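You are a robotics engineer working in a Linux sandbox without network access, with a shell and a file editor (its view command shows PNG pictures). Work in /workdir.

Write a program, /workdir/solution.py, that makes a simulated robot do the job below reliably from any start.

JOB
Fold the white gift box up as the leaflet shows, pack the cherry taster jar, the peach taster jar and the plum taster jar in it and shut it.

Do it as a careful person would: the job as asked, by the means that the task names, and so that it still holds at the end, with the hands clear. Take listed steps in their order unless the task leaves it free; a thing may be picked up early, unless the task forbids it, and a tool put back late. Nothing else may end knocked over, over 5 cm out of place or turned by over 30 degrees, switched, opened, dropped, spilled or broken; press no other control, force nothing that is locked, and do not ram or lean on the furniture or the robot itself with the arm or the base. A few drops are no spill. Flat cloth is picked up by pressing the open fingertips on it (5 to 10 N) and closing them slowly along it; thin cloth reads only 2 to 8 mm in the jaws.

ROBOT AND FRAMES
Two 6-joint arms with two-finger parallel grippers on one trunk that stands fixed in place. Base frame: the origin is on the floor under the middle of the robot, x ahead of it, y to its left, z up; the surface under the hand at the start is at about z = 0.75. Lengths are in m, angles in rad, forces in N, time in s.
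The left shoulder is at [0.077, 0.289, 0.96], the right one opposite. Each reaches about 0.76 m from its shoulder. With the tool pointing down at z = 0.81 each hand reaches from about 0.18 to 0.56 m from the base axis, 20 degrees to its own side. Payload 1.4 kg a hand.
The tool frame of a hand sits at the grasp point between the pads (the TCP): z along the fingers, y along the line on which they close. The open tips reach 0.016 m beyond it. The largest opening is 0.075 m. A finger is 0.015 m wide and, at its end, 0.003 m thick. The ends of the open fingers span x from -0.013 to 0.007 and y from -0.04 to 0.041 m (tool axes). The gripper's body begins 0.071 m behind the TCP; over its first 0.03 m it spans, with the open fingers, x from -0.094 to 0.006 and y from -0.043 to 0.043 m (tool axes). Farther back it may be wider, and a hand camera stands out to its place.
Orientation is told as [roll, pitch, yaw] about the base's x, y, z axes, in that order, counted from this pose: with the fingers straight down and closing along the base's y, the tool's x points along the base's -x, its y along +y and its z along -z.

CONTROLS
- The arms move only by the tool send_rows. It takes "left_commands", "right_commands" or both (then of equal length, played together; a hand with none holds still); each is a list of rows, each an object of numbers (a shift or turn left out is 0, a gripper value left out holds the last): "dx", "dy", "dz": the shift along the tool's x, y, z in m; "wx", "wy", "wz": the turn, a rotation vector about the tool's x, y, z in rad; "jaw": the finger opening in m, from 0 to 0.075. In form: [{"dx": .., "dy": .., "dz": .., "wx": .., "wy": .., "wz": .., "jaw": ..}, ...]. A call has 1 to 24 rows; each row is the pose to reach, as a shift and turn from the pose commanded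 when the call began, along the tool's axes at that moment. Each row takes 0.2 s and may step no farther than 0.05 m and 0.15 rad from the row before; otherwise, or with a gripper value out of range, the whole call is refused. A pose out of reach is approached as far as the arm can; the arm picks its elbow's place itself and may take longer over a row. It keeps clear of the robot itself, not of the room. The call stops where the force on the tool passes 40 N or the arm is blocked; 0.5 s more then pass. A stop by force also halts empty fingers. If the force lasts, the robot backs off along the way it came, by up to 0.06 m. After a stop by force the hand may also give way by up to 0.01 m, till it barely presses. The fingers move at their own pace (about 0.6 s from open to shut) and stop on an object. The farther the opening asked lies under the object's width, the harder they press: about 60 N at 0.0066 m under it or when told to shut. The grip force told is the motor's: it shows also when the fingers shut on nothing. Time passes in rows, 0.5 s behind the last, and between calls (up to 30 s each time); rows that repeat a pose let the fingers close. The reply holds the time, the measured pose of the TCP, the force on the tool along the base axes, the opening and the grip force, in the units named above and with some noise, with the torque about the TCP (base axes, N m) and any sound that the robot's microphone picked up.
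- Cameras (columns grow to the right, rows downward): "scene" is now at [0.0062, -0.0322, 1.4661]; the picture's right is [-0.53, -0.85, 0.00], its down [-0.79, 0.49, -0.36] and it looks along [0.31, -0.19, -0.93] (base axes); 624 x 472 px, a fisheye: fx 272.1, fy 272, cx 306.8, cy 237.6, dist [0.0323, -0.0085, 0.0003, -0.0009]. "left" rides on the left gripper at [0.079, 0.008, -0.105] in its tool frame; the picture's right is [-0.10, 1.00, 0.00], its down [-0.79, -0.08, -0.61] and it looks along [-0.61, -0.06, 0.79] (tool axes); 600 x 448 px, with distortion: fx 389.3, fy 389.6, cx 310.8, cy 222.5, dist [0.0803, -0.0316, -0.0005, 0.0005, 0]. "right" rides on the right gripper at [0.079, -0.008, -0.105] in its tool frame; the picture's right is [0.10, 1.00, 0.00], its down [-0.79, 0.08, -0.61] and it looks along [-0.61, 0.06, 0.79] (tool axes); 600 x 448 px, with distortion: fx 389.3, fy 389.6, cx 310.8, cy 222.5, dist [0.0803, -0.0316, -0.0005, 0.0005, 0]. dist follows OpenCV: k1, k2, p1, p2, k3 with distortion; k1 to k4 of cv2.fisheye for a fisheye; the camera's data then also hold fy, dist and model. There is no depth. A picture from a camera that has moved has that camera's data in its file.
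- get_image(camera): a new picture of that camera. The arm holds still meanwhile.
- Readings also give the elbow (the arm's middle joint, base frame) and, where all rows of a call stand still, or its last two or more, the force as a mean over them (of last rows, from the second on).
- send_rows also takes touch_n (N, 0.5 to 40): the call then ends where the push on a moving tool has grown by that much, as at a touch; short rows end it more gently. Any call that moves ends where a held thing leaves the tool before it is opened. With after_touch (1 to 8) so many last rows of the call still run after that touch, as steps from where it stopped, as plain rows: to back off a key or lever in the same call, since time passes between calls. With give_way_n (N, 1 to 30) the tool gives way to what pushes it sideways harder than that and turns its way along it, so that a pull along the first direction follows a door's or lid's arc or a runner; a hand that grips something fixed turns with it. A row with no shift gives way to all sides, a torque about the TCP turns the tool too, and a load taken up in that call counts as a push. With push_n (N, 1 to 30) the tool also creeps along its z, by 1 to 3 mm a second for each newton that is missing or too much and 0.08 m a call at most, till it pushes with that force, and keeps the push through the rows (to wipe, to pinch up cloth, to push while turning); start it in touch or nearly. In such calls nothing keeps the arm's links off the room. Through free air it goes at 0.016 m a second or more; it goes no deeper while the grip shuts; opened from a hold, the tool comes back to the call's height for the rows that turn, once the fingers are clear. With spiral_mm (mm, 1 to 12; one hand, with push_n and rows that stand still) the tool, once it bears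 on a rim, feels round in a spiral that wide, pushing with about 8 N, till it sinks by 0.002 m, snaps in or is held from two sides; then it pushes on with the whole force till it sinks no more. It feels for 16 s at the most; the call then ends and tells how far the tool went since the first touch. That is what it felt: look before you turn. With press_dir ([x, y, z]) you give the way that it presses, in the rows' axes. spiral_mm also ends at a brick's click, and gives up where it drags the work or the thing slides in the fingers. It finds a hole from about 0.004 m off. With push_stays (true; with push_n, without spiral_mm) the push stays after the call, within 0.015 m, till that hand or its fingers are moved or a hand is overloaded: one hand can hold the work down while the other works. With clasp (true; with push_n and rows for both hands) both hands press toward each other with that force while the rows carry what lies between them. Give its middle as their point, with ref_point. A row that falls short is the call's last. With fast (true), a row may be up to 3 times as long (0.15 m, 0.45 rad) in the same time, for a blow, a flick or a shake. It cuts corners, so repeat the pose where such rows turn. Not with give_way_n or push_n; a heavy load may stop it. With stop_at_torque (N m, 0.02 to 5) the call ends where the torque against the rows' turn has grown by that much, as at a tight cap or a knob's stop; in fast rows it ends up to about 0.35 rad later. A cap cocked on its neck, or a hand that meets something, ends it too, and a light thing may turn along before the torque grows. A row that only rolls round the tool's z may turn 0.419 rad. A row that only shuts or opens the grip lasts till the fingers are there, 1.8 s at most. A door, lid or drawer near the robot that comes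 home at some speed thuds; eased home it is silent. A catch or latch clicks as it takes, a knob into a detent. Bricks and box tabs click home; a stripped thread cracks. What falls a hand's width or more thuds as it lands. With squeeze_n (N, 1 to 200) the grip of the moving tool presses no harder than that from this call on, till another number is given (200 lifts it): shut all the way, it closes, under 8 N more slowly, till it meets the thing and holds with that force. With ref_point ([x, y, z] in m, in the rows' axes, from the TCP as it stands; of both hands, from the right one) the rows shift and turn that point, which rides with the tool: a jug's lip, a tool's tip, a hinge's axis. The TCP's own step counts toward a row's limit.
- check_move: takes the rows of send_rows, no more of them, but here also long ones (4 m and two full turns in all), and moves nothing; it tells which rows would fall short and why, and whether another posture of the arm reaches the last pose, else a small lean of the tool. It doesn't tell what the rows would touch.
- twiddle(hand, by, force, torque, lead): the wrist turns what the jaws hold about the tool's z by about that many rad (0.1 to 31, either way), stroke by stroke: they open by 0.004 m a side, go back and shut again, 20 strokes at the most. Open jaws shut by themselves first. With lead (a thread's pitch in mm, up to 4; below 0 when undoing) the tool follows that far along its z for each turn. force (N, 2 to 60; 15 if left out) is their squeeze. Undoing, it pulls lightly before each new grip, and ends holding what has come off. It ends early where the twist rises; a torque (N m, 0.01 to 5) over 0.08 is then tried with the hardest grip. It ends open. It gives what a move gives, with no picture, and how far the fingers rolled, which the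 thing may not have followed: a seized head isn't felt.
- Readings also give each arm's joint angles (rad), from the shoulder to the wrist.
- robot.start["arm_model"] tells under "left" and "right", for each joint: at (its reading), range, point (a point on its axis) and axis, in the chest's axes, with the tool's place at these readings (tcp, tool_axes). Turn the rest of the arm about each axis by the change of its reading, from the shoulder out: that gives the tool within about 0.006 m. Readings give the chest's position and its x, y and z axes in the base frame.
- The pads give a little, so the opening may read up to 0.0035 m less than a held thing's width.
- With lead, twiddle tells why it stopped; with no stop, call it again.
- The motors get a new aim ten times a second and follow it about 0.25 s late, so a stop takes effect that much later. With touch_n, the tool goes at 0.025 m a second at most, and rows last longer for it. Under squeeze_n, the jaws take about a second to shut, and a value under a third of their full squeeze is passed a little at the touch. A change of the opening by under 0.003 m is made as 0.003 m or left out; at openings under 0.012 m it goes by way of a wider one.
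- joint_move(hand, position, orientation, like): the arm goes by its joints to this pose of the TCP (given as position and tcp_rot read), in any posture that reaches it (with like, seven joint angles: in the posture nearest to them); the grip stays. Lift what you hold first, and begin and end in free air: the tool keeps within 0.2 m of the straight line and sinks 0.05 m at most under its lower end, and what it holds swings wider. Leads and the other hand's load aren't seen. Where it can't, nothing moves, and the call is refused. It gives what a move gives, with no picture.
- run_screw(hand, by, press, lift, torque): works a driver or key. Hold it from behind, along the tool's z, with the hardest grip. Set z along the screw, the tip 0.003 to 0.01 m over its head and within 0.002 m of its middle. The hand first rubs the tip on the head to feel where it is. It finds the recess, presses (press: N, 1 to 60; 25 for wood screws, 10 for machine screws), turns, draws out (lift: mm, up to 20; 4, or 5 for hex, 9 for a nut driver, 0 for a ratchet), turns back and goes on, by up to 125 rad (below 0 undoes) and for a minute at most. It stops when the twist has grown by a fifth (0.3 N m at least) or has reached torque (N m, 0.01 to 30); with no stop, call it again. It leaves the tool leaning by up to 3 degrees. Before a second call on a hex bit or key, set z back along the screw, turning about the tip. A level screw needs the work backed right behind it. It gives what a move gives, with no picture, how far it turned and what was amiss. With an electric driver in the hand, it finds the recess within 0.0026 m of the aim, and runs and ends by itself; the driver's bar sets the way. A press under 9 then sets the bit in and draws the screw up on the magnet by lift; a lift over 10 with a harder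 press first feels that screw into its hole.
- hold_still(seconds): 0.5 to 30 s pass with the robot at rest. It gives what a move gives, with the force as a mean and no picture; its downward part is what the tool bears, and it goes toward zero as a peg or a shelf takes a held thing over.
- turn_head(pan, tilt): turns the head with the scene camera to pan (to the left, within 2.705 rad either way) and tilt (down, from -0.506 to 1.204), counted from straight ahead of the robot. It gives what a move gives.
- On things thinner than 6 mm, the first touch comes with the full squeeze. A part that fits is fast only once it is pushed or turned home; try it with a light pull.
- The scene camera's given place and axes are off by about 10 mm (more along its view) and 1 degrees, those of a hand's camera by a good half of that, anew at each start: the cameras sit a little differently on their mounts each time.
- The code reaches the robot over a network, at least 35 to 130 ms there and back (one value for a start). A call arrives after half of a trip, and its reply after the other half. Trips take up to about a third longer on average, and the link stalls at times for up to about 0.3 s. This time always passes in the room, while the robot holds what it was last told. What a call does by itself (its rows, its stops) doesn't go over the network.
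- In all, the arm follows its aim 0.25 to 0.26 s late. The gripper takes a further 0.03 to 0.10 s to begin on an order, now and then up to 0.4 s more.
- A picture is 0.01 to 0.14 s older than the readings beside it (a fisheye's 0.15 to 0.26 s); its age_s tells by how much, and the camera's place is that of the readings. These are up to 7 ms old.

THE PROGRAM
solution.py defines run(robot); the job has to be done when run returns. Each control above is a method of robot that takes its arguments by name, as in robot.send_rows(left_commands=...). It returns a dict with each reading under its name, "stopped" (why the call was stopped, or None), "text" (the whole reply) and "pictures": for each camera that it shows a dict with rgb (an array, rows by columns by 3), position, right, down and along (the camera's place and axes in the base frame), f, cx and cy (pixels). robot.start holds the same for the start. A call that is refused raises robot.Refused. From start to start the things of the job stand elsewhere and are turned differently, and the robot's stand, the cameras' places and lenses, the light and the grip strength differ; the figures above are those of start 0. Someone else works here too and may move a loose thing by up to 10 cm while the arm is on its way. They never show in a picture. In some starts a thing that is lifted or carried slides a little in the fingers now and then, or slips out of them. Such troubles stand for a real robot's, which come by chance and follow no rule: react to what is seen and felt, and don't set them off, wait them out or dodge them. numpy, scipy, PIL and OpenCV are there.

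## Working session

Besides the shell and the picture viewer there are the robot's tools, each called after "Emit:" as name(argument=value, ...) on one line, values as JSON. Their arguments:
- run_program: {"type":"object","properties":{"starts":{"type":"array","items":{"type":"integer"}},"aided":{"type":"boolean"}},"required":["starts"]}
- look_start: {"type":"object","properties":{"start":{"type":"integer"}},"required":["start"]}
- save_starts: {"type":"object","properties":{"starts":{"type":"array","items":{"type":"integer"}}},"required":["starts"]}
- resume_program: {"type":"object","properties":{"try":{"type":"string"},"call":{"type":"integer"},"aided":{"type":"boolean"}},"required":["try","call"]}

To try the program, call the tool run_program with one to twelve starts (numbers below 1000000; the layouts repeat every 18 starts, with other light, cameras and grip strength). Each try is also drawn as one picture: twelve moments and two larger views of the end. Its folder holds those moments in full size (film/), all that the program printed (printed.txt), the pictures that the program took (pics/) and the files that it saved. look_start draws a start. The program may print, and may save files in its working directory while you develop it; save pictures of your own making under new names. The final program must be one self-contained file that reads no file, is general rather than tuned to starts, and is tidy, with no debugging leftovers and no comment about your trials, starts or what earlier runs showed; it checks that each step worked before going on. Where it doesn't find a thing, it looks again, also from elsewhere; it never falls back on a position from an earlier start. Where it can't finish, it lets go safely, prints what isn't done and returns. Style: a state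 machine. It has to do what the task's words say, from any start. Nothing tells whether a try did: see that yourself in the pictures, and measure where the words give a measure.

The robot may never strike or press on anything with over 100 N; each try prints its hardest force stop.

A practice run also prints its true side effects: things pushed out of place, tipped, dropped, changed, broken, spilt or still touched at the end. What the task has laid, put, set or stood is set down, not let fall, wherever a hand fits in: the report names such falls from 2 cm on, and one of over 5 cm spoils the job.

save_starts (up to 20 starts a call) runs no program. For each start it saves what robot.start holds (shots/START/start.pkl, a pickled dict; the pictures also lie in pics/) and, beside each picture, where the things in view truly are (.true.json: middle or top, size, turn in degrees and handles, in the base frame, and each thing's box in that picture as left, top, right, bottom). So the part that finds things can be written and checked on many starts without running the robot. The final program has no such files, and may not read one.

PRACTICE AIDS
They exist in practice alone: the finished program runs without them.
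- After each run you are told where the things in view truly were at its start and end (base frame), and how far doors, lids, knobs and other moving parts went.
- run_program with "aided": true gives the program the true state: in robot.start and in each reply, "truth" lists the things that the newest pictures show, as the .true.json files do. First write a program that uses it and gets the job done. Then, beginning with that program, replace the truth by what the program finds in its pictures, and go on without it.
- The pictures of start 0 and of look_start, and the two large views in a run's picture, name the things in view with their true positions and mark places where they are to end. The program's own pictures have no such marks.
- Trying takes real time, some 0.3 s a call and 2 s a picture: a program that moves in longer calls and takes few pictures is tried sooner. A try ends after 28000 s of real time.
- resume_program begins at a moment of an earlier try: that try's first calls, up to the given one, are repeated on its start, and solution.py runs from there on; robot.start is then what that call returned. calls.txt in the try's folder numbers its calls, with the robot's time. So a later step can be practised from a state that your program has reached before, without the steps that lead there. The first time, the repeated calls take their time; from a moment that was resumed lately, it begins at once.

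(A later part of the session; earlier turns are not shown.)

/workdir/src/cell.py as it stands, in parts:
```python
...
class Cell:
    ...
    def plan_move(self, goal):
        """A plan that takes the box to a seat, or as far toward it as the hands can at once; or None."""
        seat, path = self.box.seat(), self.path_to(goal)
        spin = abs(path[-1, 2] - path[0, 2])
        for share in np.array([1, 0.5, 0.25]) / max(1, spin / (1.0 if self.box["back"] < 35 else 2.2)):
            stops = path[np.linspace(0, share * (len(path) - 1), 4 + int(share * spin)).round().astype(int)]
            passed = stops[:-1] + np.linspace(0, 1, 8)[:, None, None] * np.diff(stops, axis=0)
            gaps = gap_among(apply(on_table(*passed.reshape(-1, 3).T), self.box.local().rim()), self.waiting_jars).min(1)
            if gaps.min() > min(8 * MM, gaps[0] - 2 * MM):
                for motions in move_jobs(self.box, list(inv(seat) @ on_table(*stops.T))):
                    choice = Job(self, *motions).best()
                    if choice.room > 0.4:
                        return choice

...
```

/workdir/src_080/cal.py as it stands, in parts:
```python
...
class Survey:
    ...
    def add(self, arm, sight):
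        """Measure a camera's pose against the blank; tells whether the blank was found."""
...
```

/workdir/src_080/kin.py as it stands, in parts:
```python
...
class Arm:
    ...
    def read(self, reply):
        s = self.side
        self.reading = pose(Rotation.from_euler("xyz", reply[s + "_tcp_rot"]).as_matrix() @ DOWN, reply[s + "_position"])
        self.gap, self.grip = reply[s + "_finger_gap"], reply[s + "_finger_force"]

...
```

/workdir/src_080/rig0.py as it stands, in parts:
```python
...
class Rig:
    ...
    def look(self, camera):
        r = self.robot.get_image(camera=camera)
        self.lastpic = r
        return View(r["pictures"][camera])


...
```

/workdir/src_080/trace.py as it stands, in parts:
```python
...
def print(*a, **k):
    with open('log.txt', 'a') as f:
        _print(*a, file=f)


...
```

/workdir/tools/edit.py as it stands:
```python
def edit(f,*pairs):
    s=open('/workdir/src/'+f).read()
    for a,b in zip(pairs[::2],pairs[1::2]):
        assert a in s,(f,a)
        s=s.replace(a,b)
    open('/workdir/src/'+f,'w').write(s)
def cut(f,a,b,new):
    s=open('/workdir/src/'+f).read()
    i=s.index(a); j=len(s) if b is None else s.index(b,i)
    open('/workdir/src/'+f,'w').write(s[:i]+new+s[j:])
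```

```bash
cd /workdir; python3 - <<'E'
exec(open('/workdir/tools/edit.py').read())
edit('cell.py','if choice.room > 0.4:','if choice.room > (0.15 if self.barred else 0.4):')
E
for f in runs/07[2-6]_*/log.txt runs/080_*/log.txt; do echo "$(dirname $f | cut -c6-) $(grep -c 'left the tool' $f) $(grep -c -i 'thud' $f) $(grep -c ALARM $f) $(grep -c SEEK_JAR $f) $(tail -1 $f | cut -c1-60)"; done; cat runs/07[2-6]_*/log.txt runs/080_*/log.txt | grep TEXT | cut -d' ' -f4- | sed 's/[0-9.-]\+/N/g' | cut -c1-110 | sort | uniq -c | sort -rn | head -12
```

```text
074_start12 2 0 0 6 2441 END ['shut the lid'] TK=84 lO=90 lT=94 lI=85 lW=100 rbe
074_start3 0 0 0 0 1633 END [] lfe=89 lO=90 lT=94 lI=85 lW=96 rfe=89 rO=90 rT=8
074_start4 1 0 0 0 1459 END ['pack the plum jar', 'fold the right wing', 'fold 
074_start8 1 0 0 1 1871 END [] F=89 B=91 L=92 TK=88 lfe=89 lO=90 lT=93 lI=86 lW
075_start18 1 0 0 0 1634 END [] lfe=89 lO=90 lT=95 lI=85 lW=92 rO=90 rT=87 (407 
075_start24 1 0 0 0 1608 END [] lfe=89 lO=90 lT=94 lI=85 lW=90 rO=90 rT=83 rI=96
075_start27 0 0 2 2 2438 END [] F=89 L=92 TK=88 lfe=89 lO=90 lT=85 lI=94 lW=95 r
075_start28 4 0 0 4 1982 END [] F=89 L=92 TK=88 lfe=89 lO=90 lT=86 lI=93 lW=95 r
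076_start23 4 0 0 0 1868 END [] lO=90 lT=94 lI=85 lW=92 rO=90 rT=82 rI=97 (415 2
076_start25 0 0 0 0 1709 END [] lfe=89 lO=90 lT=95 lI=85 lW=92 rO=90 rT=87 (415 
076_start31 0 0 0 0 282 END ['lift the floor off the table', 'raise the front wa
076_start32 2 0 0 0 1674 END [] lO=90 lT=95 lI=85 lW=92 rfe=89 rO=90 rT=85 rI=94
080_start67 0 0 0 0 1807 END [] lfe=89 lO=90 lT=95 lI=84 lW=92 rfe=89 rO=90 rT=8
080_start69 0 0 0 0 1802 END [] F=89 B=91 L=91 TK=88 lfe=89 lO=90 lT=85 lI=94 rO
080_start70 0 0 0 1 1805 END [] F=89 L=91 TK=88 lfe=89 lO=90 lT=94 lI=85 lW=93 r
080_start71 0 0 0 0 1916 END [] F=89 B=91 L=92 TK=88 lfe=89 lO=90 lT=87 lI=92 lW
     30 heard: click
     10 stopped in row N (left hand): the held thing left the tool; the commanded pose is now the measured one F [N, N
      7 left hand out of reach, approached as far as the arm can: row N (row N: the arm would meet the robot's body; s
      6 stopped in row N (right hand): the held thing left the tool; the commanded pose is now the measured one F [N, 
      4 stopped in row N (right hand): the force on the tool passed its limit at N N (the readings are from after the 
      3 stopped in row N (left hand): the force on the tool passed its limit at N N (the readings are from after the s
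      1 left hand out of reach, approached as far as the arm can: row N (row N: the arm would meet the other arm; shor
```

```bash
cd /workdir; cat src/kin.py src/cam.py
```

```text
import re
from collections import Counter
from enum import Enum, auto
from functools import cached_property
from itertools import chain, groupby

import numpy as np
import cv2
from scipy.optimize import least_squares
from scipy.spatial.transform import Rotation

MM = 0.001
DEG = np.pi / 180
TABLE = 0.75
DOWN = np.diag([-1.0, 1.0, -1.0])
EX, EY, EZ = np.eye(3)
RANDOM = np.random.default_rng(0)


class Trouble(Exception):
    """Something could not be carried out as planned."""


# ---------------------------------------------------------------- poses (single or stacked)

def norm(v):
    return np.linalg.norm(v, axis=-1)


def unit(v):
    return np.asarray(v, float) / (norm(v)[..., None] + 1e-12)


def vec(*parts):
    return np.stack(np.broadcast_arrays(*parts), -1).astype(float)


def wrap(a):
    return (a + np.pi) % (2 * np.pi) - np.pi


def skew(v):
    return np.cross(np.eye(3), v[..., None, :])


def turn(v):
    """The rotation matrix of a rotation vector."""
    K, a = skew(unit(v)), norm(v)[..., None, None]
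    return np.eye(3) + np.sin(a) * K + (1 - np.cos(a)) * (K @ K)


def rotvec(R):
    return Rotation.from_matrix(R).as_rotvec()


def pose(R, p):
    T = np.zeros(np.broadcast_shapes(np.shape(R)[:-2], np.shape(p)[:-1]) + (4, 4))
    T[..., :3, :3], T[..., :3, 3], T[..., 3, 3] = R, p, 1
    return T


def rotate(T, v):
    return (T[..., :3, :3] @ np.asarray(v, float)[..., None])[..., 0]


def inv(T):
    R = np.swapaxes(T[..., :3, :3], -1, -2)
    return pose(R, -rotate(R, T[..., :3, 3]))


def apply(T, pts):
    """Carry one point, or rows of points, by a pose."""
    if np.ndim(pts) == 1:
        return rotate(T, pts) + T[..., :3, 3]
    return pts @ np.swapaxes(T[..., :3, :3], -1, -2) + T[..., None, :3, 3]


def shifted(T, d):
    return pose(T[..., :3, :3], T[..., :3, 3] + d)


def nudged(T, d):
    """A pose turned about its own origin by d[:3] and shifted by d[3:], both in the base's axes."""
    return pose(turn(d[:3]) @ T[:3, :3], T[:3, 3] + d[3:])


def difference(A, B):
    """The nudge that takes B to A."""
    return np.r_[rotvec(A[:3, :3] @ B[:3, :3].T), A[:3, 3] - B[:3, 3]]


def on_table(x, y, yaw):
    return pose(turn(vec(0, 0, yaw)), vec(x, y, TABLE))


def heading(T):
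    return np.arctan2(T[1, 0], T[0, 0])


def place_of(seat):
    return np.r_[seat[:2, 3], heading(seat)]


def apart(A, B):
    """How far two seats differ, taken at a hand's length from their middle."""
    return norm(A[:2, 3] - B[:2, 3]) + 0.12 * abs(wrap(heading(A) - heading(B)))


# ---------------------------------------------------------------- arms

class Chain:
    """Kinematics of one arm: a yaw joint, three pitch joints, a side bend and a roll."""
    LIVE = [0, 1, 3, 4, 5, 6]

    def __init__(self, start, side):
        m = start["arm_model"][side]
        chest = pose(np.array(start["chest axes"]).T, start["chest position"])
        self.at = np.array(m["at"])[self.LIVE]
        self.lo, self.hi = np.array(m["range"])[self.LIVE].T
        self.point = P = apply(chest, np.array(m["point"])[self.LIVE])
        self.axis = unit(rotate(chest, np.array(m["axis"])[self.LIVE]))
        self.lines = np.stack([np.c_[P, np.ones(6)], np.c_[self.axis, np.zeros(6)]], -1)
        self.twist = pose(skew(self.axis), np.cross(P, self.axis)) - np.diag([0, 0, 0, 1])
        self.tool = chest @ pose(Rotation.from_matrix(np.array(m["tool_axes"]).T).as_matrix(), m["tcp"])
        wrist = P[5] + self.axis[5] * ((P[4] - P[5]) @ self.axis[5])
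        self.wrist = apply(inv(self.tool), wrist)
        self.shoulder = norm(P[1, :2] - P[0, :2]), P[1, 2]
        self.links = norm(P[2] - P[1]), norm(P[3] - P[2]), norm(wrist - P[3])
        self.zero = self.angles(self.tool)[0]
        self.sign = np.sign(np.diag(self.angles(self.forward(self.at + 0.02 * np.eye(6))[0])[0] - self.zero))

    def forward(self, q):
        """The tool's pose, and a point and the direction of each joint's axis."""
        a = (q - self.at)[..., None, None]
        joints = np.eye(4) + np.sin(a) * self.twist + (1 - np.cos(a)) * (self.twist @ self.twist)
        for i in range(1, 6):
            joints[..., i, :, :] = joints[..., i - 1, :, :] @ joints[..., i, :, :]
        lines = joints[..., :3, :] @ self.lines
        return joints[..., 5, :, :] @ self.tool, lines[..., 0], lines[..., 1]

    def angles(self, T):
        """Geometric joint angles for tool poses, and the length of reach left over."""
        R, W = T[..., :3, :3], apply(T, self.wrist)
        dx, dy = W[..., 0] - self.point[0, 0], W[..., 1] - self.point[0, 1]
        yaw = np.arctan2(dy, dx)
        c, s = np.cos(yaw)[..., None], np.sin(yaw)[..., None]
        out, side = R[..., 0, :] * c + R[..., 1, :] * s, R[..., 1, :] * c - R[..., 0, :] * s
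        dip = np.arctan2(-R[..., 2, 2], out[..., 2])
        upper, fore, hand = self.links
        r = np.hypot(dx, dy) - hand * np.cos(dip) - self.shoulder[0]
        z = W[..., 2] + hand * np.sin(dip) - self.shoulder[1]
        span, aim = np.hypot(r, z), np.arctan2(-z, r)
        first = aim - np.arccos(np.clip((upper ** 2 + span ** 2 - fore ** 2) / (2 * upper * span), -1, 1))
        second = aim + np.arccos(np.clip((fore ** 2 + span ** 2 - upper ** 2) / (2 * fore * span), -1, 1))
        u = -out * np.sin(dip)[..., None] - R[..., 2, :] * np.cos(dip)[..., None]
        bend, roll = np.arcsin(np.clip(side[..., 2], -1, 1)), np.arctan2(u[..., 1], u[..., 0])
        return vec(yaw, first, second - first, dip - second, bend, roll), upper + fore - span

    def inverse(self, T):
        """Joint angles for tool poses, and the length of reach left over."""
        g, spare = self.angles(T)
        middle = (self.lo + self.hi) / 2
        return middle + wrap(self.at + self.sign * (g - self.zero) - middle), spare


TIP = np.array([0, 0, 16 * MM])
WIDE = 75 * MM
STIFFNESS = np.array([80.0, 80, 80, 10, 10, 10])


class Arm:
    """One arm: its readings, and how its true pose differs from them."""
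    # Joint offsets (6), sag of the four loaded joints (4), lean (2) and shift (3) of the base, camera mount (6).
    USUAL = np.r_[np.zeros(6), 0.0012, 0.001, 0.008, 0.01, 0, -0.019, np.zeros(9)]
    SPREAD = np.r_[0.008, 0.01, 0.01, 0.06, 0.04, 0.04, 0.0007, 0.0007, 0.004, 0.004,
                   0.006, 0.006, 0.02, 0.012, 0.012, 0.012, 0.012, 0.012, 0.004, 0.004, 0.006]
    # What each joint carries, in kg lumped at the joints and at the hand's middle.
    MASSES = np.triu(np.tile([0, 0.6, 1.1, 0.5, 0.5, 0, 1.2], (6, 1)))

    def __init__(self, start, side):
        self.side, self.chain = side, Chain(start, side)
        self.error = self.USUAL.copy()
        self.read(start)
        self.aim, self.jaw = self.reading, self.gap
        self.lens = View(start["pictures"][side])
        self.nominal_mount = inv(self.reading) @ self.lens.T
        self.astray, self.laden, self.trim = False, False, np.zeros(6)

    def read(self, reply):
        s = self.side
        self.reading = pose(Rotation.from_euler("xyz", reply[s + "_tcp_rot"]).as_matrix() @ DOWN, reply[s + "_position"])
        self.gap, self.grip = reply[s + "_finger_gap"], reply[s + "_finger_force"]

    def base(self):
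        R, foot = turn(np.r_[self.error[10:12], 0]), self.chain.point[0]
        return pose(R, foot - R @ foot + self.error[12:15])

    def bend(self, q):
        """True joint angles less their readings."""
        T, P, axes = self.chain.forward(q)
        masses = self.MASSES @ np.concatenate([P, apply(T, [-0.038, 0, -0.115])[..., None, :]], -2)
        moments = masses - self.MASSES.sum(1)[:, None] * P
        weight = 9.81 * (moments[..., 0] * axes[..., 1] - moments[..., 1] * axes[..., 0])
        return self.error[:6] + weight * np.r_[0, self.error[6:10], 0]

    def true_joints(self, reading):
        q = self.chain.inverse(reading)[0]
        return q + self.bend(q)

    def tool_at(self, q):
        return self.base() @ self.chain.forward(q)[0]

    @property
    def q(self):
        return self.true_joints(self.reading)

    @property
    def aims(self):
        return np.r_[self.chain.inverse(self.aim)[0], self.jaw]

    @property
    def tool(self):
        return self.tool_at(self.q)

    @property
    def mount(self):
        return self.nominal_mount @ pose(turn(self.error[15:18]), self.error[18:])

    def camera(self, read):
        """The true pose of the hand's camera, from the pose that comes with a picture."""
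        return self.tool_at(self.true_joints(read @ inv(self.nominal_mount))) @ self.mount

    def solve(self, T):
        """True joint angles for true tool poses, and their least distance from a limit (below 0: out of reach)."""
        q, spare = self.chain.inverse(inv(self.base()) @ T)
        return q, np.minimum(self.leeway(q), 10 * spare - 0.05)

    def leeway(self, q):
        offset = self.error[:6]
        return np.minimum(q - self.chain.lo - np.maximum(offset, 0), self.chain.hi + np.minimum(offset, 0) - q).min(-1)

    def levers(self, q):
        """How each joint moves and turns the fingertips."""
        T, points, axes = self.chain.forward(q)
        return np.concatenate([np.cross(axes, apply(T, TIP)[..., None, :] - points), axes], -1)

    def give(self, q, load):
        """How far the soft joints trail their aims while the fingertips exert a force and a torque."""
        return (self.levers(q) * load[..., None, :]).sum(-1) / STIFFNESS

    def push(self):
        """The force that the fingertips exert, from how far the joints trail their aims."""
        q = self.chain.inverse(self.reading)[0]
        trust = 1 / np.array([0.6, 0.8, 0.6, 0.1, 0.1, 0.1])
        torque = STIFFNESS * (self.chain.inverse(self.aim)[0] - q)
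        return np.linalg.lstsq(self.levers(q)[:, :3] * trust[:, None], torque * trust, rcond=None)[0]


# ---------------------------------------------------------------- cameras

class View:
    """A picture with its camera model."""

    def __init__(self, pic):
        self.rgb = pic["rgb"]
        R = np.array([pic["right"], pic["down"], pic["along"]], float).T
        self.T = pose(Rotation.from_matrix(R).as_matrix(), pic["position"])
        self.f = np.array([pic["f"], pic.get("fy", pic["f"])], float)
        self.c = np.array([pic["cx"], pic["cy"]], float)
        self.k = np.r_[pic.get("dist", []), np.zeros(5)][:5]
        self.fisheye = pic.get("model") == "fisheye"
        self.size = np.array(self.rgb.shape[1::-1])

    def pixels(self, P):
        """Pixels of points given in the camera's own frame."""
        k = self.k
        if self.fisheye:
            r = np.hypot(P[..., 0], P[..., 1]) + 1e-12
            a = np.arctan2(r, P[..., 2])
            s = a * a
            xy = P[..., :2] * (a * (1 + s * (k[0] + s * (k[1] + s * (k[2] + s * k[3])))) / r)[..., None]
        else:
            xy = P[..., :2] / np.maximum(P[..., 2:], 1e-3)
            x, y = xy[..., 0], xy[..., 1]
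            s = np.minimum(x * x + y * y, 1.5)
            g = 1 + s * (k[0] + s * (k[1] + s * k[4]))
            xy = np.stack([x * g + 2 * k[2] * x * y + k[3] * (s + 2 * x * x),
                           y * g + k[2] * (s + 2 * y * y) + 2 * k[3] * x * y], -1)
        return xy * self.f + self.c

    def project(self, pts, T=None):
        return self.pixels(apply(inv(self.T if T is None else T), pts))

    def rays(self, px):
        """Unit rays through pixels, in the camera's own frame."""
        px = np.asarray(px, float).reshape(-1, 1, 2)
        K = np.array([[self.f[0], 0, self.c[0]], [0, self.f[1], self.c[1]], [0, 0, 1]])
        if self.fisheye:
            xy = cv2.fisheye.undistortPoints(px, K, self.k[:4].copy())
        else:
            xy = cv2.undistortPoints(px, K, self.k)
        d = np.c_[xy.reshape(-1, 2), np.ones(len(px))]
        return d / np.linalg.norm(d, axis=1, keepdims=True)

    def on_level(self, px, z, T=None):
        """Where the rays through pixels meet the level z."""
        T = self.T if T is None else T
        d = self.rays(px) @ T[:3, :3].T
        return T[:3, 3] + d * ((z - T[2, 3]) / d[:, 2])[:, None]

    def sample(self, pts, img=None, T=None):
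        """The picture's values at a 2-d array of points."""
        px = self.project(pts, T).astype(np.float32)
        return cv2.remap(self.rgb if img is None else img, px[..., 0], px[..., 1], cv2.INTER_LINEAR)
```

```bash
cd /workdir; for f in runs/07[4-6]_*/log.txt; do awk -v f=$(dirname $f | cut -c6-) '/ do /{d=$3} /-- (FOLD|RESEAT|P[A-Z]*_JAR)/{s=$3" "$5" "$6" "$7" "$8} /left the tool/{print f, $1, d, s}' $f; done; cat src/look.py
```

```text
074_start12 1013 Pinch+Roll FOLD roll the right side
074_start12 2055 Press+Crimp FOLD crease the right wing
074_start4 1094 Pinch+Roll FOLD roll the left side
074_start8 1827 Shut FOLD shut the lid 
075_start18 1070 Pinch+Roll FOLD roll the left side
075_start24 891 Pinch+Roll FOLD roll the right side
075_start28 1157 Pinch+Roll FOLD roll the right side
075_start28 1158 Pinch+Roll FOLD roll the right side
075_start28 1159 Pinch+Roll FOLD roll the right side
075_start28 1266 Pinch+Roll FOLD roll the left side
076_start23 1275 Pinch+Roll FOLD roll the left side
076_start23 1277 Pinch+Roll FOLD roll the left side
076_start23 1277 Pinch+Roll FOLD roll the left side
076_start23 1680 Crimp FOLD crease the tuck 
076_start32 1456 Crimp FOLD crease the tuck 
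076_start32 1592 Shut FOLD shut the lid 


# ---------------------------------------------------------------- finding the box's state anew

CORNER_CUTS = np.cumsum([len(p.outline) for p in PANELS])[:-1]
# The angles between which each kind of crease may come to rest.
RESTS = {"front": (0, 113), "back": (0, 105), "lid": (-10, 91), "tuck": (0, 101), "wing": (0, 109),
         "front ear": (-80, 121), "back ear": (-80, 121), "outer": (0, 93), "top": (0, 105), "inner": (0, 105)}


class Palette:
    """The hues that card and table have had in a camera's pictures."""
    SIZE = 60

    def __init__(self):
        self.counts = np.zeros((2, self.SIZE, self.SIZE), np.float32)

    def hues(self, rgb):
        red, green, blue = np.moveaxis(np.log(rgb + 6), -1, 0)
        warmth, purple = (red - blue + 0.6) / 0.04, (0.6 * red + 0.4 * blue - green + 0.25) / 0.01
        return tuple(np.clip([warmth, purple], 0, self.SIZE - 1).astype(int))

    def learn(self, hues, card, table):
        for counts, mask in zip(self.counts, (card, table)):
            np.add.at(counts, (hues[0][mask], hues[1][mask]), 1)

    def votes(self, hues):
        blurred = lambda counts, sigma: cv2.GaussianBlur(counts, (0, 0), 0.8, sigmaY=sigma) / (counts.sum() + 1)
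        card, table = (blurred(self.counts[0], 1.5) + blurred(self.counts[0], 9)) / 2, blurred(self.counts[1], 1.5)
        return ((card - table) / (card + table + 1e-4))[hues]


class Shape:
    """Where a picture speaks for the card in front of the bare table and where against it, at a third of its size."""

    def __init__(self, sight, bare, palette):
        self.sight, self.palette, size = sight, palette, tuple(sight.view.size // 3)
        small = lambda img: cv2.resize(img[:3 * size[1], :3 * size[0]].astype(np.float32), size, interpolation=cv2.INTER_AREA)
        rays = sight.view.rays(3 * np.moveaxis(np.mgrid[:size[1], :size[0]][::-1], 0, -1) + 1) @ sight.T[:3, :3].T
        ground = sight.T[:3, 3] + rays * ((sight.T[2, 3] - TABLE) / np.maximum(-rays[:, 2:], 1e-3))
        self.hues, self.clear = palette.hues(small(sight.view.rgb)), small(sight.hidden) < 0.1
        self.tabletop, votes = bare(ground).reshape(self.clear.shape), palette.votes(self.hues)
        self.votes = votes * self.clear * self.tabletop * np.float32(3 if sight.view.fisheye else 1)

    def mask(self, corners):
        """The pixels within the panels that have these corners."""
        px = np.clip((self.sight.view.project(corners, self.sight.T) - 1) / 3, -600, 600)
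        mask = np.zeros(self.votes.shape, np.uint8)
        for outline in np.split((16 * px).astype(np.int32), CORNER_CUTS):
            cv2.fillPoly(mask, [outline], 1, shift=4)
        return mask

    def cover(self, corners):
        return float(np.vdot(self.votes, self.mask(corners).astype(np.float32))) / 8

    def teach(self, box):
        """Tell the palette what is card and what is table, now that the box is known."""
        mask = self.mask(np.vstack(box.corners()))
        card, near = cv2.erode(mask, None) > 0, cv2.dilate(mask, None, iterations=2) > 0
        self.palette.learn(self.hues, card & self.clear, ~near & self.clear & self.tabletop)


class Search:
    """Explains some pictures by the box's seat, its angles and the panel that it lies on, starting from what is expected."""

    def __init__(self, shapes, expected, spread, lying, others):
        self.shapes, self.expected, self.spread, self.lying = shapes, expected.angles, spread, lying
        self.place, self.angles, self.others = place_of(expected.seat()), expected.angles, [box.angles for box in others]

    def box(self, angles=None):
        flat = Box(np.eye(4), self.angles if angles is None else angles).flat(self.lying)
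        return flat.at(on_table(*self.place) @ flat.T)

    def score(self, angles, edges=True):
        box = self.box(angles)
        corners, surprise = np.vstack(box.corners()), np.minimum(((angles - self.expected) / self.spread) ** 2, 6 + 60 * DEG / self.spread)
        total = 0.5 * sum(shape.cover(corners) for shape in self.shapes) - 1.2 * surprise.sum()
        return total + sum((edge_matches(box, shape.sight) - 0.35).sum() for shape in self.shapes * edges)

    def outline_fit(self):
        """A measure of how well the box's outline, as it is now, fits at a place."""
        corners = apply(inv(on_table(*self.place)), np.vstack(self.box().corners()))
        return lambda place: sum(shape.cover(apply(on_table(*place), corners)) for shape in self.shapes)

    def likely(self, places, count):
        """A few of some places, well apart, where the outline fits best."""
        places, chosen = sorted(places, key=self.outline_fit(), reverse=True), []
        for place in places[:40]:
            if all(apart(on_table(*place), on_table(*other)) > 0.08 for other in chosen):
                chosen.append(place)
        return chosen[:count]

    def slide(self, steps):
        """Climb to the place where the outline fits best."""
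        cover, moves = self.outline_fit(), np.vstack([np.zeros(3), np.diag([1, 1, 8]), -np.diag([1, 1, 8])])
        for step in steps:
            for _ in range(8):
                best = np.argmax([cover(self.place + step * MM * move) for move in moves])
                if best == 0:
                    break
                self.place = self.place + step * MM * moves[best]

    def fit(self, most, reach):
        return fit(self.box(), [shape.sight for shape in self.shapes], [0.02, 0.02, 0.04, 0.008, 0.008, 0.002], np.minimum(self.spread, most),
                   [np.repeat([0.004, 0.001], 3)] * len(self.shapes), reach)

    def swing(self, creases, edges=True):
        """Try other states of the box, and then some creases at all likely angles."""
        options = [self.angles] + [np.where(self.spread > 20 * DEG, angles, self.angles) for angles in self.others]
        for k in [None, *creases]:
            if k:
                tries = np.arange(*RESTS[PANELS[k].kind], 4) * DEG
                tries = tries[abs(tries - self.angles[k]) < 2.5 * self.spread[k]]
                options = [self.angles] + [np.where(np.arange(len(PANELS)) == k, angle, self.angles) for angle in tries]
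            self.angles = max(options, key=lambda angles: self.score(angles, edges))

    def run(self, place=None):
        """The fit that the search ends in, from the expected place or from a rough one."""
        if place is not None:
            self.place = place
            self.slide([24, 12, 6])
            self.swing(np.flatnonzero(self.spread > 20 * DEG), False)
            self.slide([8, 4, 2])
        result = self.fit(4 * DEG, (12, 8, 5))
        self.place = place_of(result.box.seat())
        self.swing(np.flatnonzero(self.spread > 4 * DEG))
        return self.fit(4 * DEG, (8, 5, 3, 2))


def grid(*spans):
    """Places or shifts in x, y and yaw."""
    return vec(*np.meshgrid(*(np.arange(lo, hi + 1e-6, step) for (lo, hi), step in zip(spans, (0.04, 0.04, 0.3))))).reshape(-1, 3)


NEARBY, ANYWHERE = grid((-0.12, 0.12), (-0.12, 0.12), (-0.6, 0.6)), grid((0.24, 0.64), (-0.16, 0.4), (-3, 3))


def locate(shapes, expected, spread, others=(), anywhere=False):
    """The box as some pictures show it; its angles may be off the expected ones by their spreads, or like those of other states."""
    search = lambda lying: Search(shapes, expected, spread, lying, others)
    tippy = any(3 < box["back"] < 60 for box in [expected, *others])
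    lyings = ("floor", "back")[:1 + tippy][::-1 if expected.T[2, 2] < 0.998 else 1]
    places = ANYWHERE if anywhere else NEARBY + place_of(expected.seat())
    rough = ((lying, place) for lying in lyings for place in search(lying).likely(places, 2 + 2 * anywhere))
    results = []
    for lying, place in chain([(lying, None) for lying in lyings], rough):
        results.append(search(lying).run(place))
        if results[-1].share > 0.72 and results[-1].found.sum() > 50:
            break
    return max(results, key=lambda result: result.found.sum() - 0.35 * result.expected.sum())


def stays(shapes, box):
    """Whether the edges in some pictures agree with the box as it is taken to be, or too few are in view to tell."""
    result = fit(box, [shape.sight for shape in shapes], [0.02, 0.02, 0.04, 0.008, 0.008, 0.002], np.full(len(PANELS), 3 * DEG),
                 [np.repeat([0.004, 0.001], 3)] * len(shapes), (20, 10, 5, 3))
    return result.expected.sum() < 25 or result.share > 0.45 and apart(result.box.seat(), box.seat()) < 9 * MM
```

```bash
cd /workdir; cat > final.sh <<'E'
#!/bin/bash
cd /workdir; cat src/head.py src/kin.py src/cam.py src/geo.py src/track.py src/look.py src/find.py src/plan.py src/rig.py src/step.py src/motions.py src/jobs.py src/cal.py src/cell.py src/main.py > ${1:-solution.py}
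python3 -m py_compile ${1:-solution.py}
E
chmod +x final.sh; cat > src/head.py <<'E'
"""Folds a white mailer box from its flat blank, packs three taster jars in it and shuts it.

The program is a state machine (Packer, at the end of this file). It surveys the table, calibrates the arms and
cameras on the flat blank, and then goes round: fit a jointed model of the box to new pictures, take the first step
of the leaflet that the model shows as undone, plan it for one or two hands, move the box if the hands need that,
and play the plan. A step counts as done only when the next pictures show it.
"""
E
./final.sh /tmp/fin.py; wc /tmp/fin.py; python3 - <<'E'
import ast,re,collections
src=open('/tmp/fin.py').read(); t=ast.parse(src)
loads=collections.Counter(); defs=set()
for n in ast.walk(t):
    if isinstance(n,(ast.FunctionDef,ast.ClassDef)): defs.add(n.name)
    elif isinstance(n,ast.Name): (loads.update([n.id]) if isinstance(n.ctx,ast.Load) else defs.add(n.id))
    elif isinstance(n,ast.Attribute): (loads.update([n.attr]) if isinstance(n.ctx,ast.Load) else defs.add(n.attr))
    elif isinstance(n,ast.alias): defs.add(n.asname or n.name)
print(sorted(d for d in defs if not loads[d] and not d.startswith(('on_','__'))), [d for d in defs if d.startswith('on_') and not loads[d]])
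for n in ast.walk(t):
    if isinstance(n,ast.FunctionDef):
        L={m.id for m in ast.walk(n) if isinstance(m,ast.Name) and isinstance(m.ctx,ast.Load)}
        S={m.id for m in ast.walk(n) if isinstance(m,ast.Name) and isinstance(m.ctx,ast.Store)}|{a.arg for a in n.args.args}
        u=S-L-{'self','_'}
        if u and n.name not in('flaws','rooms'): print(n.name,u)
L=[len(l) for l in src.split('\n')]; print(max(L),sum(l>140 for l in L),sum(l>130 for l in L),sum(l>120 for l in L))
print(len(re.findall(r'\.push\b',src)))
E
cat src/geo.py src/cal.py
```

```text
  2568  16433 128912 /tmp/fin.py
['_'] ['on_level', 'on_plan', 'on_calibrate', 'on_reseat', 'on_fold', 'on_survey', 'on_pick_jar', 'on_inspect', 'on_place_jar', 'on_seek_jar', 'on_finish', 'on_recover']
152 12 44 107
5


# ---------------------------------------------------------------- the box

CARD = 3 * MM
CREASE = 1.9  # N m to be asked for per metre of crease


class Panel:
    """One panel of the flat blank: its outline, and the crease that joins it to its parent."""

    def __init__(self, name, parent, pivot, out, outline, creases):
        self.name, self.parent = name, parent
        self.kind = name if isinstance(name, str) else name[0]
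        self.pivot = np.r_[np.array(pivot) * MM, CARD / 2]
        self.out = np.r_[out, 0.0]
        self.axis = np.cross(self.out, EZ)
        self.outline = np.array(outline, float) * MM
        self.creases = creases
        self.moment = CREASE * np.ptp(self.outline @ self.axis[:2])
        hull = cv2.convexHull(self.outline.astype(np.float32))[:, 0]
        along = np.roll(hull, -1, 0) - hull
        self.normals = unit(np.c_[along[:, 1], -along[:, 0]]).astype(np.float32)
        self.offsets = (self.normals * hull).sum(1)

    def beyond(self, pts):
        """How far points (3 by n) of the flat frame lie outside the outline."""
        return (self.normals @ pts[:2] - self.offsets[:, None]).max(0)


def make_panels():
    """The mailer's blank; x runs along the front wall, y toward the lid, sizes in millimetres."""
    def both(half):
        return half + [(-x, y) for x, y in half[::-1]]

    def flip(outline, sx, sy=1):
        return [(sx * x, sy * y) for x, y in outline]

    ear = [(90.5, 54.3), (133, 54.3), (137.2, 58.5), (137.2, 94.4), (112.3, 108.7), (90.5, 110.3)]
    wing = [(82.5, 114.5), (90, 116), (99, 119.5), (108, 125.3), (117, 133.5), (125, 143.5), (133.7, 156.5),
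            (133.7, 186.8), (82.5, 205)]
    inner = [(160.8, -48.7), (219.8, -45.7), (219.8, -9), (222.8, -9), (222.8, 9), (219.8, 9), (219.8, 45.7), (160.8, 48.7)]
    notch = [(90.5, -51.5), (90.5, -112.4), (10.5, -112.4), (7.4, -105), (0.1, -101.9)]
    tuck = [(77.4, 211.4), (77.4, 245.5), (74.6, 256), (66.9, 263.7), (56.4, 266.5)]
    panels = [Panel("floor", None, (0, 0), (1, 0), both([(93.3, -51.5), (93.3, 51.5)]), (0, 1, 2, 3)),
              Panel("front", "floor", (0, -51.5), (0, -1), both(notch), (0, 8, 9)),
              Panel("back", "floor", (0, 51.5), (0, 1), both([(90.5, 51.5), (90.5, 112.4)]), (0, 1, 2, 3)),
              Panel("lid", "back", (0, 112.4), (0, 1), both([(82.5, 112.4), (82.5, 211.4)]), (0, 1, 2, 3)),
              Panel("tuck", "lid", (0, 211.4), (0, 1), both(tuck), (9,))]
    for s in (1, -1):
        out = (s, 0)
        panels += [
            Panel(("front ear", s), "front", (89.6 * s, 0), out, flip(ear, s, -1), (5,)),
            Panel(("back ear", s), "back", (89.6 * s, 0), out, flip(ear, s), (5,)),
            Panel(("wing", s), "lid", (81.6 * s, 0), out, flip(wing, s), (8,)),
            Panel(("outer", s), "floor", (93.3 * s, 0), out,
                  flip([(93.3, -52.8), (154.3, -52.8), (154.3, 52.8), (93.3, 52.8)], s), (1, 3)),
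            Panel(("top", s), ("outer", s), (154.3 * s, 0), out,
                  flip([(154.3, -49), (160.8, -49), (160.8, 49), (154.3, 49)], s), (1, 3)),
            Panel(("inner", s), ("top", s), (160.8 * s, 0), out, flip(inner, s), (7,))]
    return panels


PANELS = make_panels()
INDEX = {p.name: i for i, p in enumerate(PANELS)}
CREASE_AXES = np.array([p.axis for p in PANELS])


class Box:
    """The pose of the box's floor, the angle of every crease, and where these carry each panel."""

    def __init__(self, T, angles=None):
        self.T = T
        self.angles = np.zeros(len(PANELS)) if angles is None else np.array(angles, float)
        frames = [T]
        for p, R in zip(PANELS[1:], turn(CREASE_AXES * self.angles[:, None])[1:]):
            frames.append(frames[INDEX[p.parent]] @ pose(R, p.pivot - R @ p.pivot))
        self.frames = np.array(frames)

    def __getitem__(self, name):
        return self.angles[INDEX[name]] / DEG

    def folded(self, changes):
        angles = self.angles.copy()
        for name, degrees in changes.items():
            angles[INDEX[name]] = degrees * DEG
        return Box(self.T, angles)

    def at(self, T):
        return Box(T, self.angles)

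    def spot(self, name, x, y, z):
        """Where a point of a panel is, given in millimetres on the flat blank; z is 0 on its outer face."""
        return rotate(self.frames[INDEX[name]], vec(x, y, z) * MM) + self.frames[INDEX[name], :3, 3]

    def corners(self):
        return [apply(F, np.c_[p.outline, np.zeros(len(p.outline))]) for p, F in zip(PANELS, self.frames)]

    def rim(self):
        """Points along all panels' outlines, those at the floor's corners first."""
        return np.vstack([self.corners()[0], rotate(self.frames[EDGE_PANEL[::5]], vec(*EDGE_POINT[::5].T, 0)) + self.frames[EDGE_PANEL[::5], :3, 3]])

    def seat(self):
        """Where the floor lies when it is pressed flat on the table."""
        normal = self.T[:3, 2]
        level = turn(unit(np.cross(normal, EZ)) * np.arccos(min(normal[2], 1))) @ self.T[:3, :3]
        low = np.array([0, -np.sign(self.T[2, 1]) * 51.5 * MM, 0])
        return on_table(*(apply(self.T, low) - level @ low)[:2], heading(level))

    def flat(self, name="floor"):
        """The box in the frame of its seat, with one panel lying on the table."""
        return self.at(inv(self.frames[INDEX[name]]) @ self.T)

    def local(self):
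        return self.at(inv(self.seat()) @ self.T)

    @cached_property
    def raised(self):
        return [(p, F) for p, F, corners in zip(PANELS, inv(self.frames).astype(np.float32), self.corners()) if corners[:, 2].max() > CARD]

    def distance(self, pts, touched=(), free=False):
        """How far points (3 by n) in the seat's frame are from the table and from every raised panel."""
        nearest = pts[2] - np.float32(CARD / 2)
        for p, F in self.raised:
            flat = F[:3, :3] @ pts + F[:3, 3:]
            gap = np.hypot(np.maximum(p.beyond(flat), 0), flat[2] - CARD / 2)
            nearest = np.minimum(nearest, gap + free if p.name in touched else gap)
        return nearest - CARD / 2


# ---------------------------------------------------------------- calibration against the flat blank

FINGERTIPS = lambda gap: np.array([[5.7 * MM, s * (gap / 2 + 1.8 * MM), 15.1 * MM] for s in (1, -1)])


def find_fingertip(grey, guess):
    """The pixel of a dark finger's point against a brighter ground, or None."""
    u, v = guess.round().astype(int)
    crop = cv2.resize(grey[v - 32:v + 40, u - 40:u + 40], None, fx=4, fy=4, interpolation=cv2.INTER_CUBIC)
    dark = crop < (np.percentile(crop, 3) + np.percentile(crop, 70)) / 2
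    label, stats = cv2.connectedComponentsWithStats(dark.astype(np.uint8))[1:3]
    k = 1 + stats[1:, cv2.CC_STAT_AREA].argmax()
    top = stats[k, cv2.CC_STAT_TOP]
    row = np.flatnonzero(label[min(top + 20, len(label) - 1)] == k)
    if top == 0 or not 30 < len(row) < 75:
        return None
    return np.array([row.mean() + 0.5, top]) / 4 - 0.5 + [u - 40, v - 32]


class Survey:
    """Pictures of the flat blank from both hands, and the arm errors and blank's place that explain them."""

    def __init__(self, arms, box):
        self.arms, self.guess = arms, place_of(box.T)
        self.place = self.guess
        self.shots = {arm: [] for arm in arms}
        self.tips = {}

    @property
    def box(self):
        return Box(on_table(*self.place))

    def add(self, arm, sight):
        """Measure a camera's pose against the blank; tells whether the blank was found."""
        box, fixed = self.box, (np.zeros(6), np.zeros(len(PANELS)))
        wide = len(self.shots[arm]) < 3
        result = fit(box, [sight], *fixed, [np.repeat([0.06, 0.012], 3)], (40, 24, 12, 6, 3) if wide else (16, 8, 4))
        sight.T = result.cameras[0]
        result = fit(box, [sight], *fixed, [np.repeat([0.1, 0.03], 3)], (3, 2))
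        if result.share < 0.65 or result.found.sum() < 45:
            return False
        weight = np.linalg.cholesky(np.linalg.inv(result.cov[-6:, -6:] + np.diag(np.repeat([0.0015, 0.0005], 3) ** 2))).T
        self.shots[arm].append((sight.view, inv(box.T) @ result.cameras[0], weight))
        return True

    def add_fingertips(self, arm):
        views = [shot[0] for shot in self.shots[arm]]
        grey = np.max([view.rgb.mean(2) for view in views], 0).astype(np.float32)
        found = [find_fingertip(grey, guess) for guess in views[0].project(FINGERTIPS(arm.gap), arm.mount)]
        if all(px is not None for px in found):
            self.tips[arm] = views[0], FINGERTIPS(arm.gap), np.array(found)

    def adopt(self, x):
        self.place = x[:3]
        for arm, error in zip(self.arms, x[3:].reshape(2, -1)):
            arm.error = error

    def misfit(self, x):
        self.adopt(x)
        parts = [(self.place - self.guess) / [0.015, 0.015, 0.03]]
        for arm in self.arms:
            parts.append((arm.error - Arm.USUAL) / Arm.SPREAD)
            if self.shots[arm]:
                views, relative, weights = zip(*self.shots[arm])
                seen, told = on_table(*self.place) @ np.array(relative), arm.camera(np.array([view.T for view in views]))
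                gaps = np.c_[rotvec(seen[:, :3, :3] @ inv(told)[:, :3, :3]), seen[:, :3, 3] - told[:, :3, 3]]
                parts.append((np.array(weights) @ gaps[:, :, None]).ravel())
            if arm in self.tips:
                view, points, pixels = self.tips[arm]
                parts.append((view.project(points, arm.mount) - pixels).ravel() / 0.5)
        return np.concatenate(parts)

    def solve(self):
        """Update the arms' errors and the blank's place."""
        x = np.r_[self.place, self.arms[0].error, self.arms[1].error]
        scale = np.r_[0.01, 0.01, 0.01, Arm.SPREAD, Arm.SPREAD]
        self.adopt(least_squares(self.misfit, x, x_scale=scale, loss="soft_l1", f_scale=2.5, max_nfev=8).x)
```

```bash
cd /workdir; ls; wc -l src/*.py; cat final.sh mk.sh
```

```text
__pycache__
exp
final.sh
go.sh
last.sh
mk.sh
old
pics
runs
shots
show.sh
show2.sh
solution.py
src
src_073
src_074
src_075
src_076
src_080
start0
surveys
tools
view
    79 src/cal.py
    58 src/cam.py
   242 src/cell.py
   127 src/dbg.py
   111 src/find.py
   128 src/geo.py
     7 src/head.py
   113 src/jobs.py
   256 src/kin.py
   157 src/look.py
   368 src/main.py
   398 src/motions.py
   207 src/plan.py
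   124 src/rig.py
   120 src/rig0.py
   145 src/step.py
   112 src/trace.py
   175 src/track.py
  2927 total
#!/bin/bash
cd /workdir; cat src/head.py src/kin.py src/cam.py src/geo.py src/track.py src/look.py src/find.py src/plan.py src/rig.py src/step.py src/motions.py src/jobs.py src/cal.py src/cell.py src/main.py > ${1:-solution.py}
python3 -m py_compile ${1:-solution.py}
#!/bin/bash
# mk.sh experiment.py [checkpoint.pkl]
cd /workdir; cat src/kin.py src/cam.py src/geo.py src/track.py src/look.py src/find.py src/plan.py src/rig.py src/step.py src/motions.py src/jobs.py src/cal.py src/cell.py src/main.py src/dbg.py src/trace.py $1 > solution.py
[ -n "$2" ] && python3 -c "
import sys,zlib,base64
print('BLOB=%r'%base64.b64encode(zlib.compress(open('$2','rb').read())).decode())" >> solution.py
python3 -m py_compile solution.py
```

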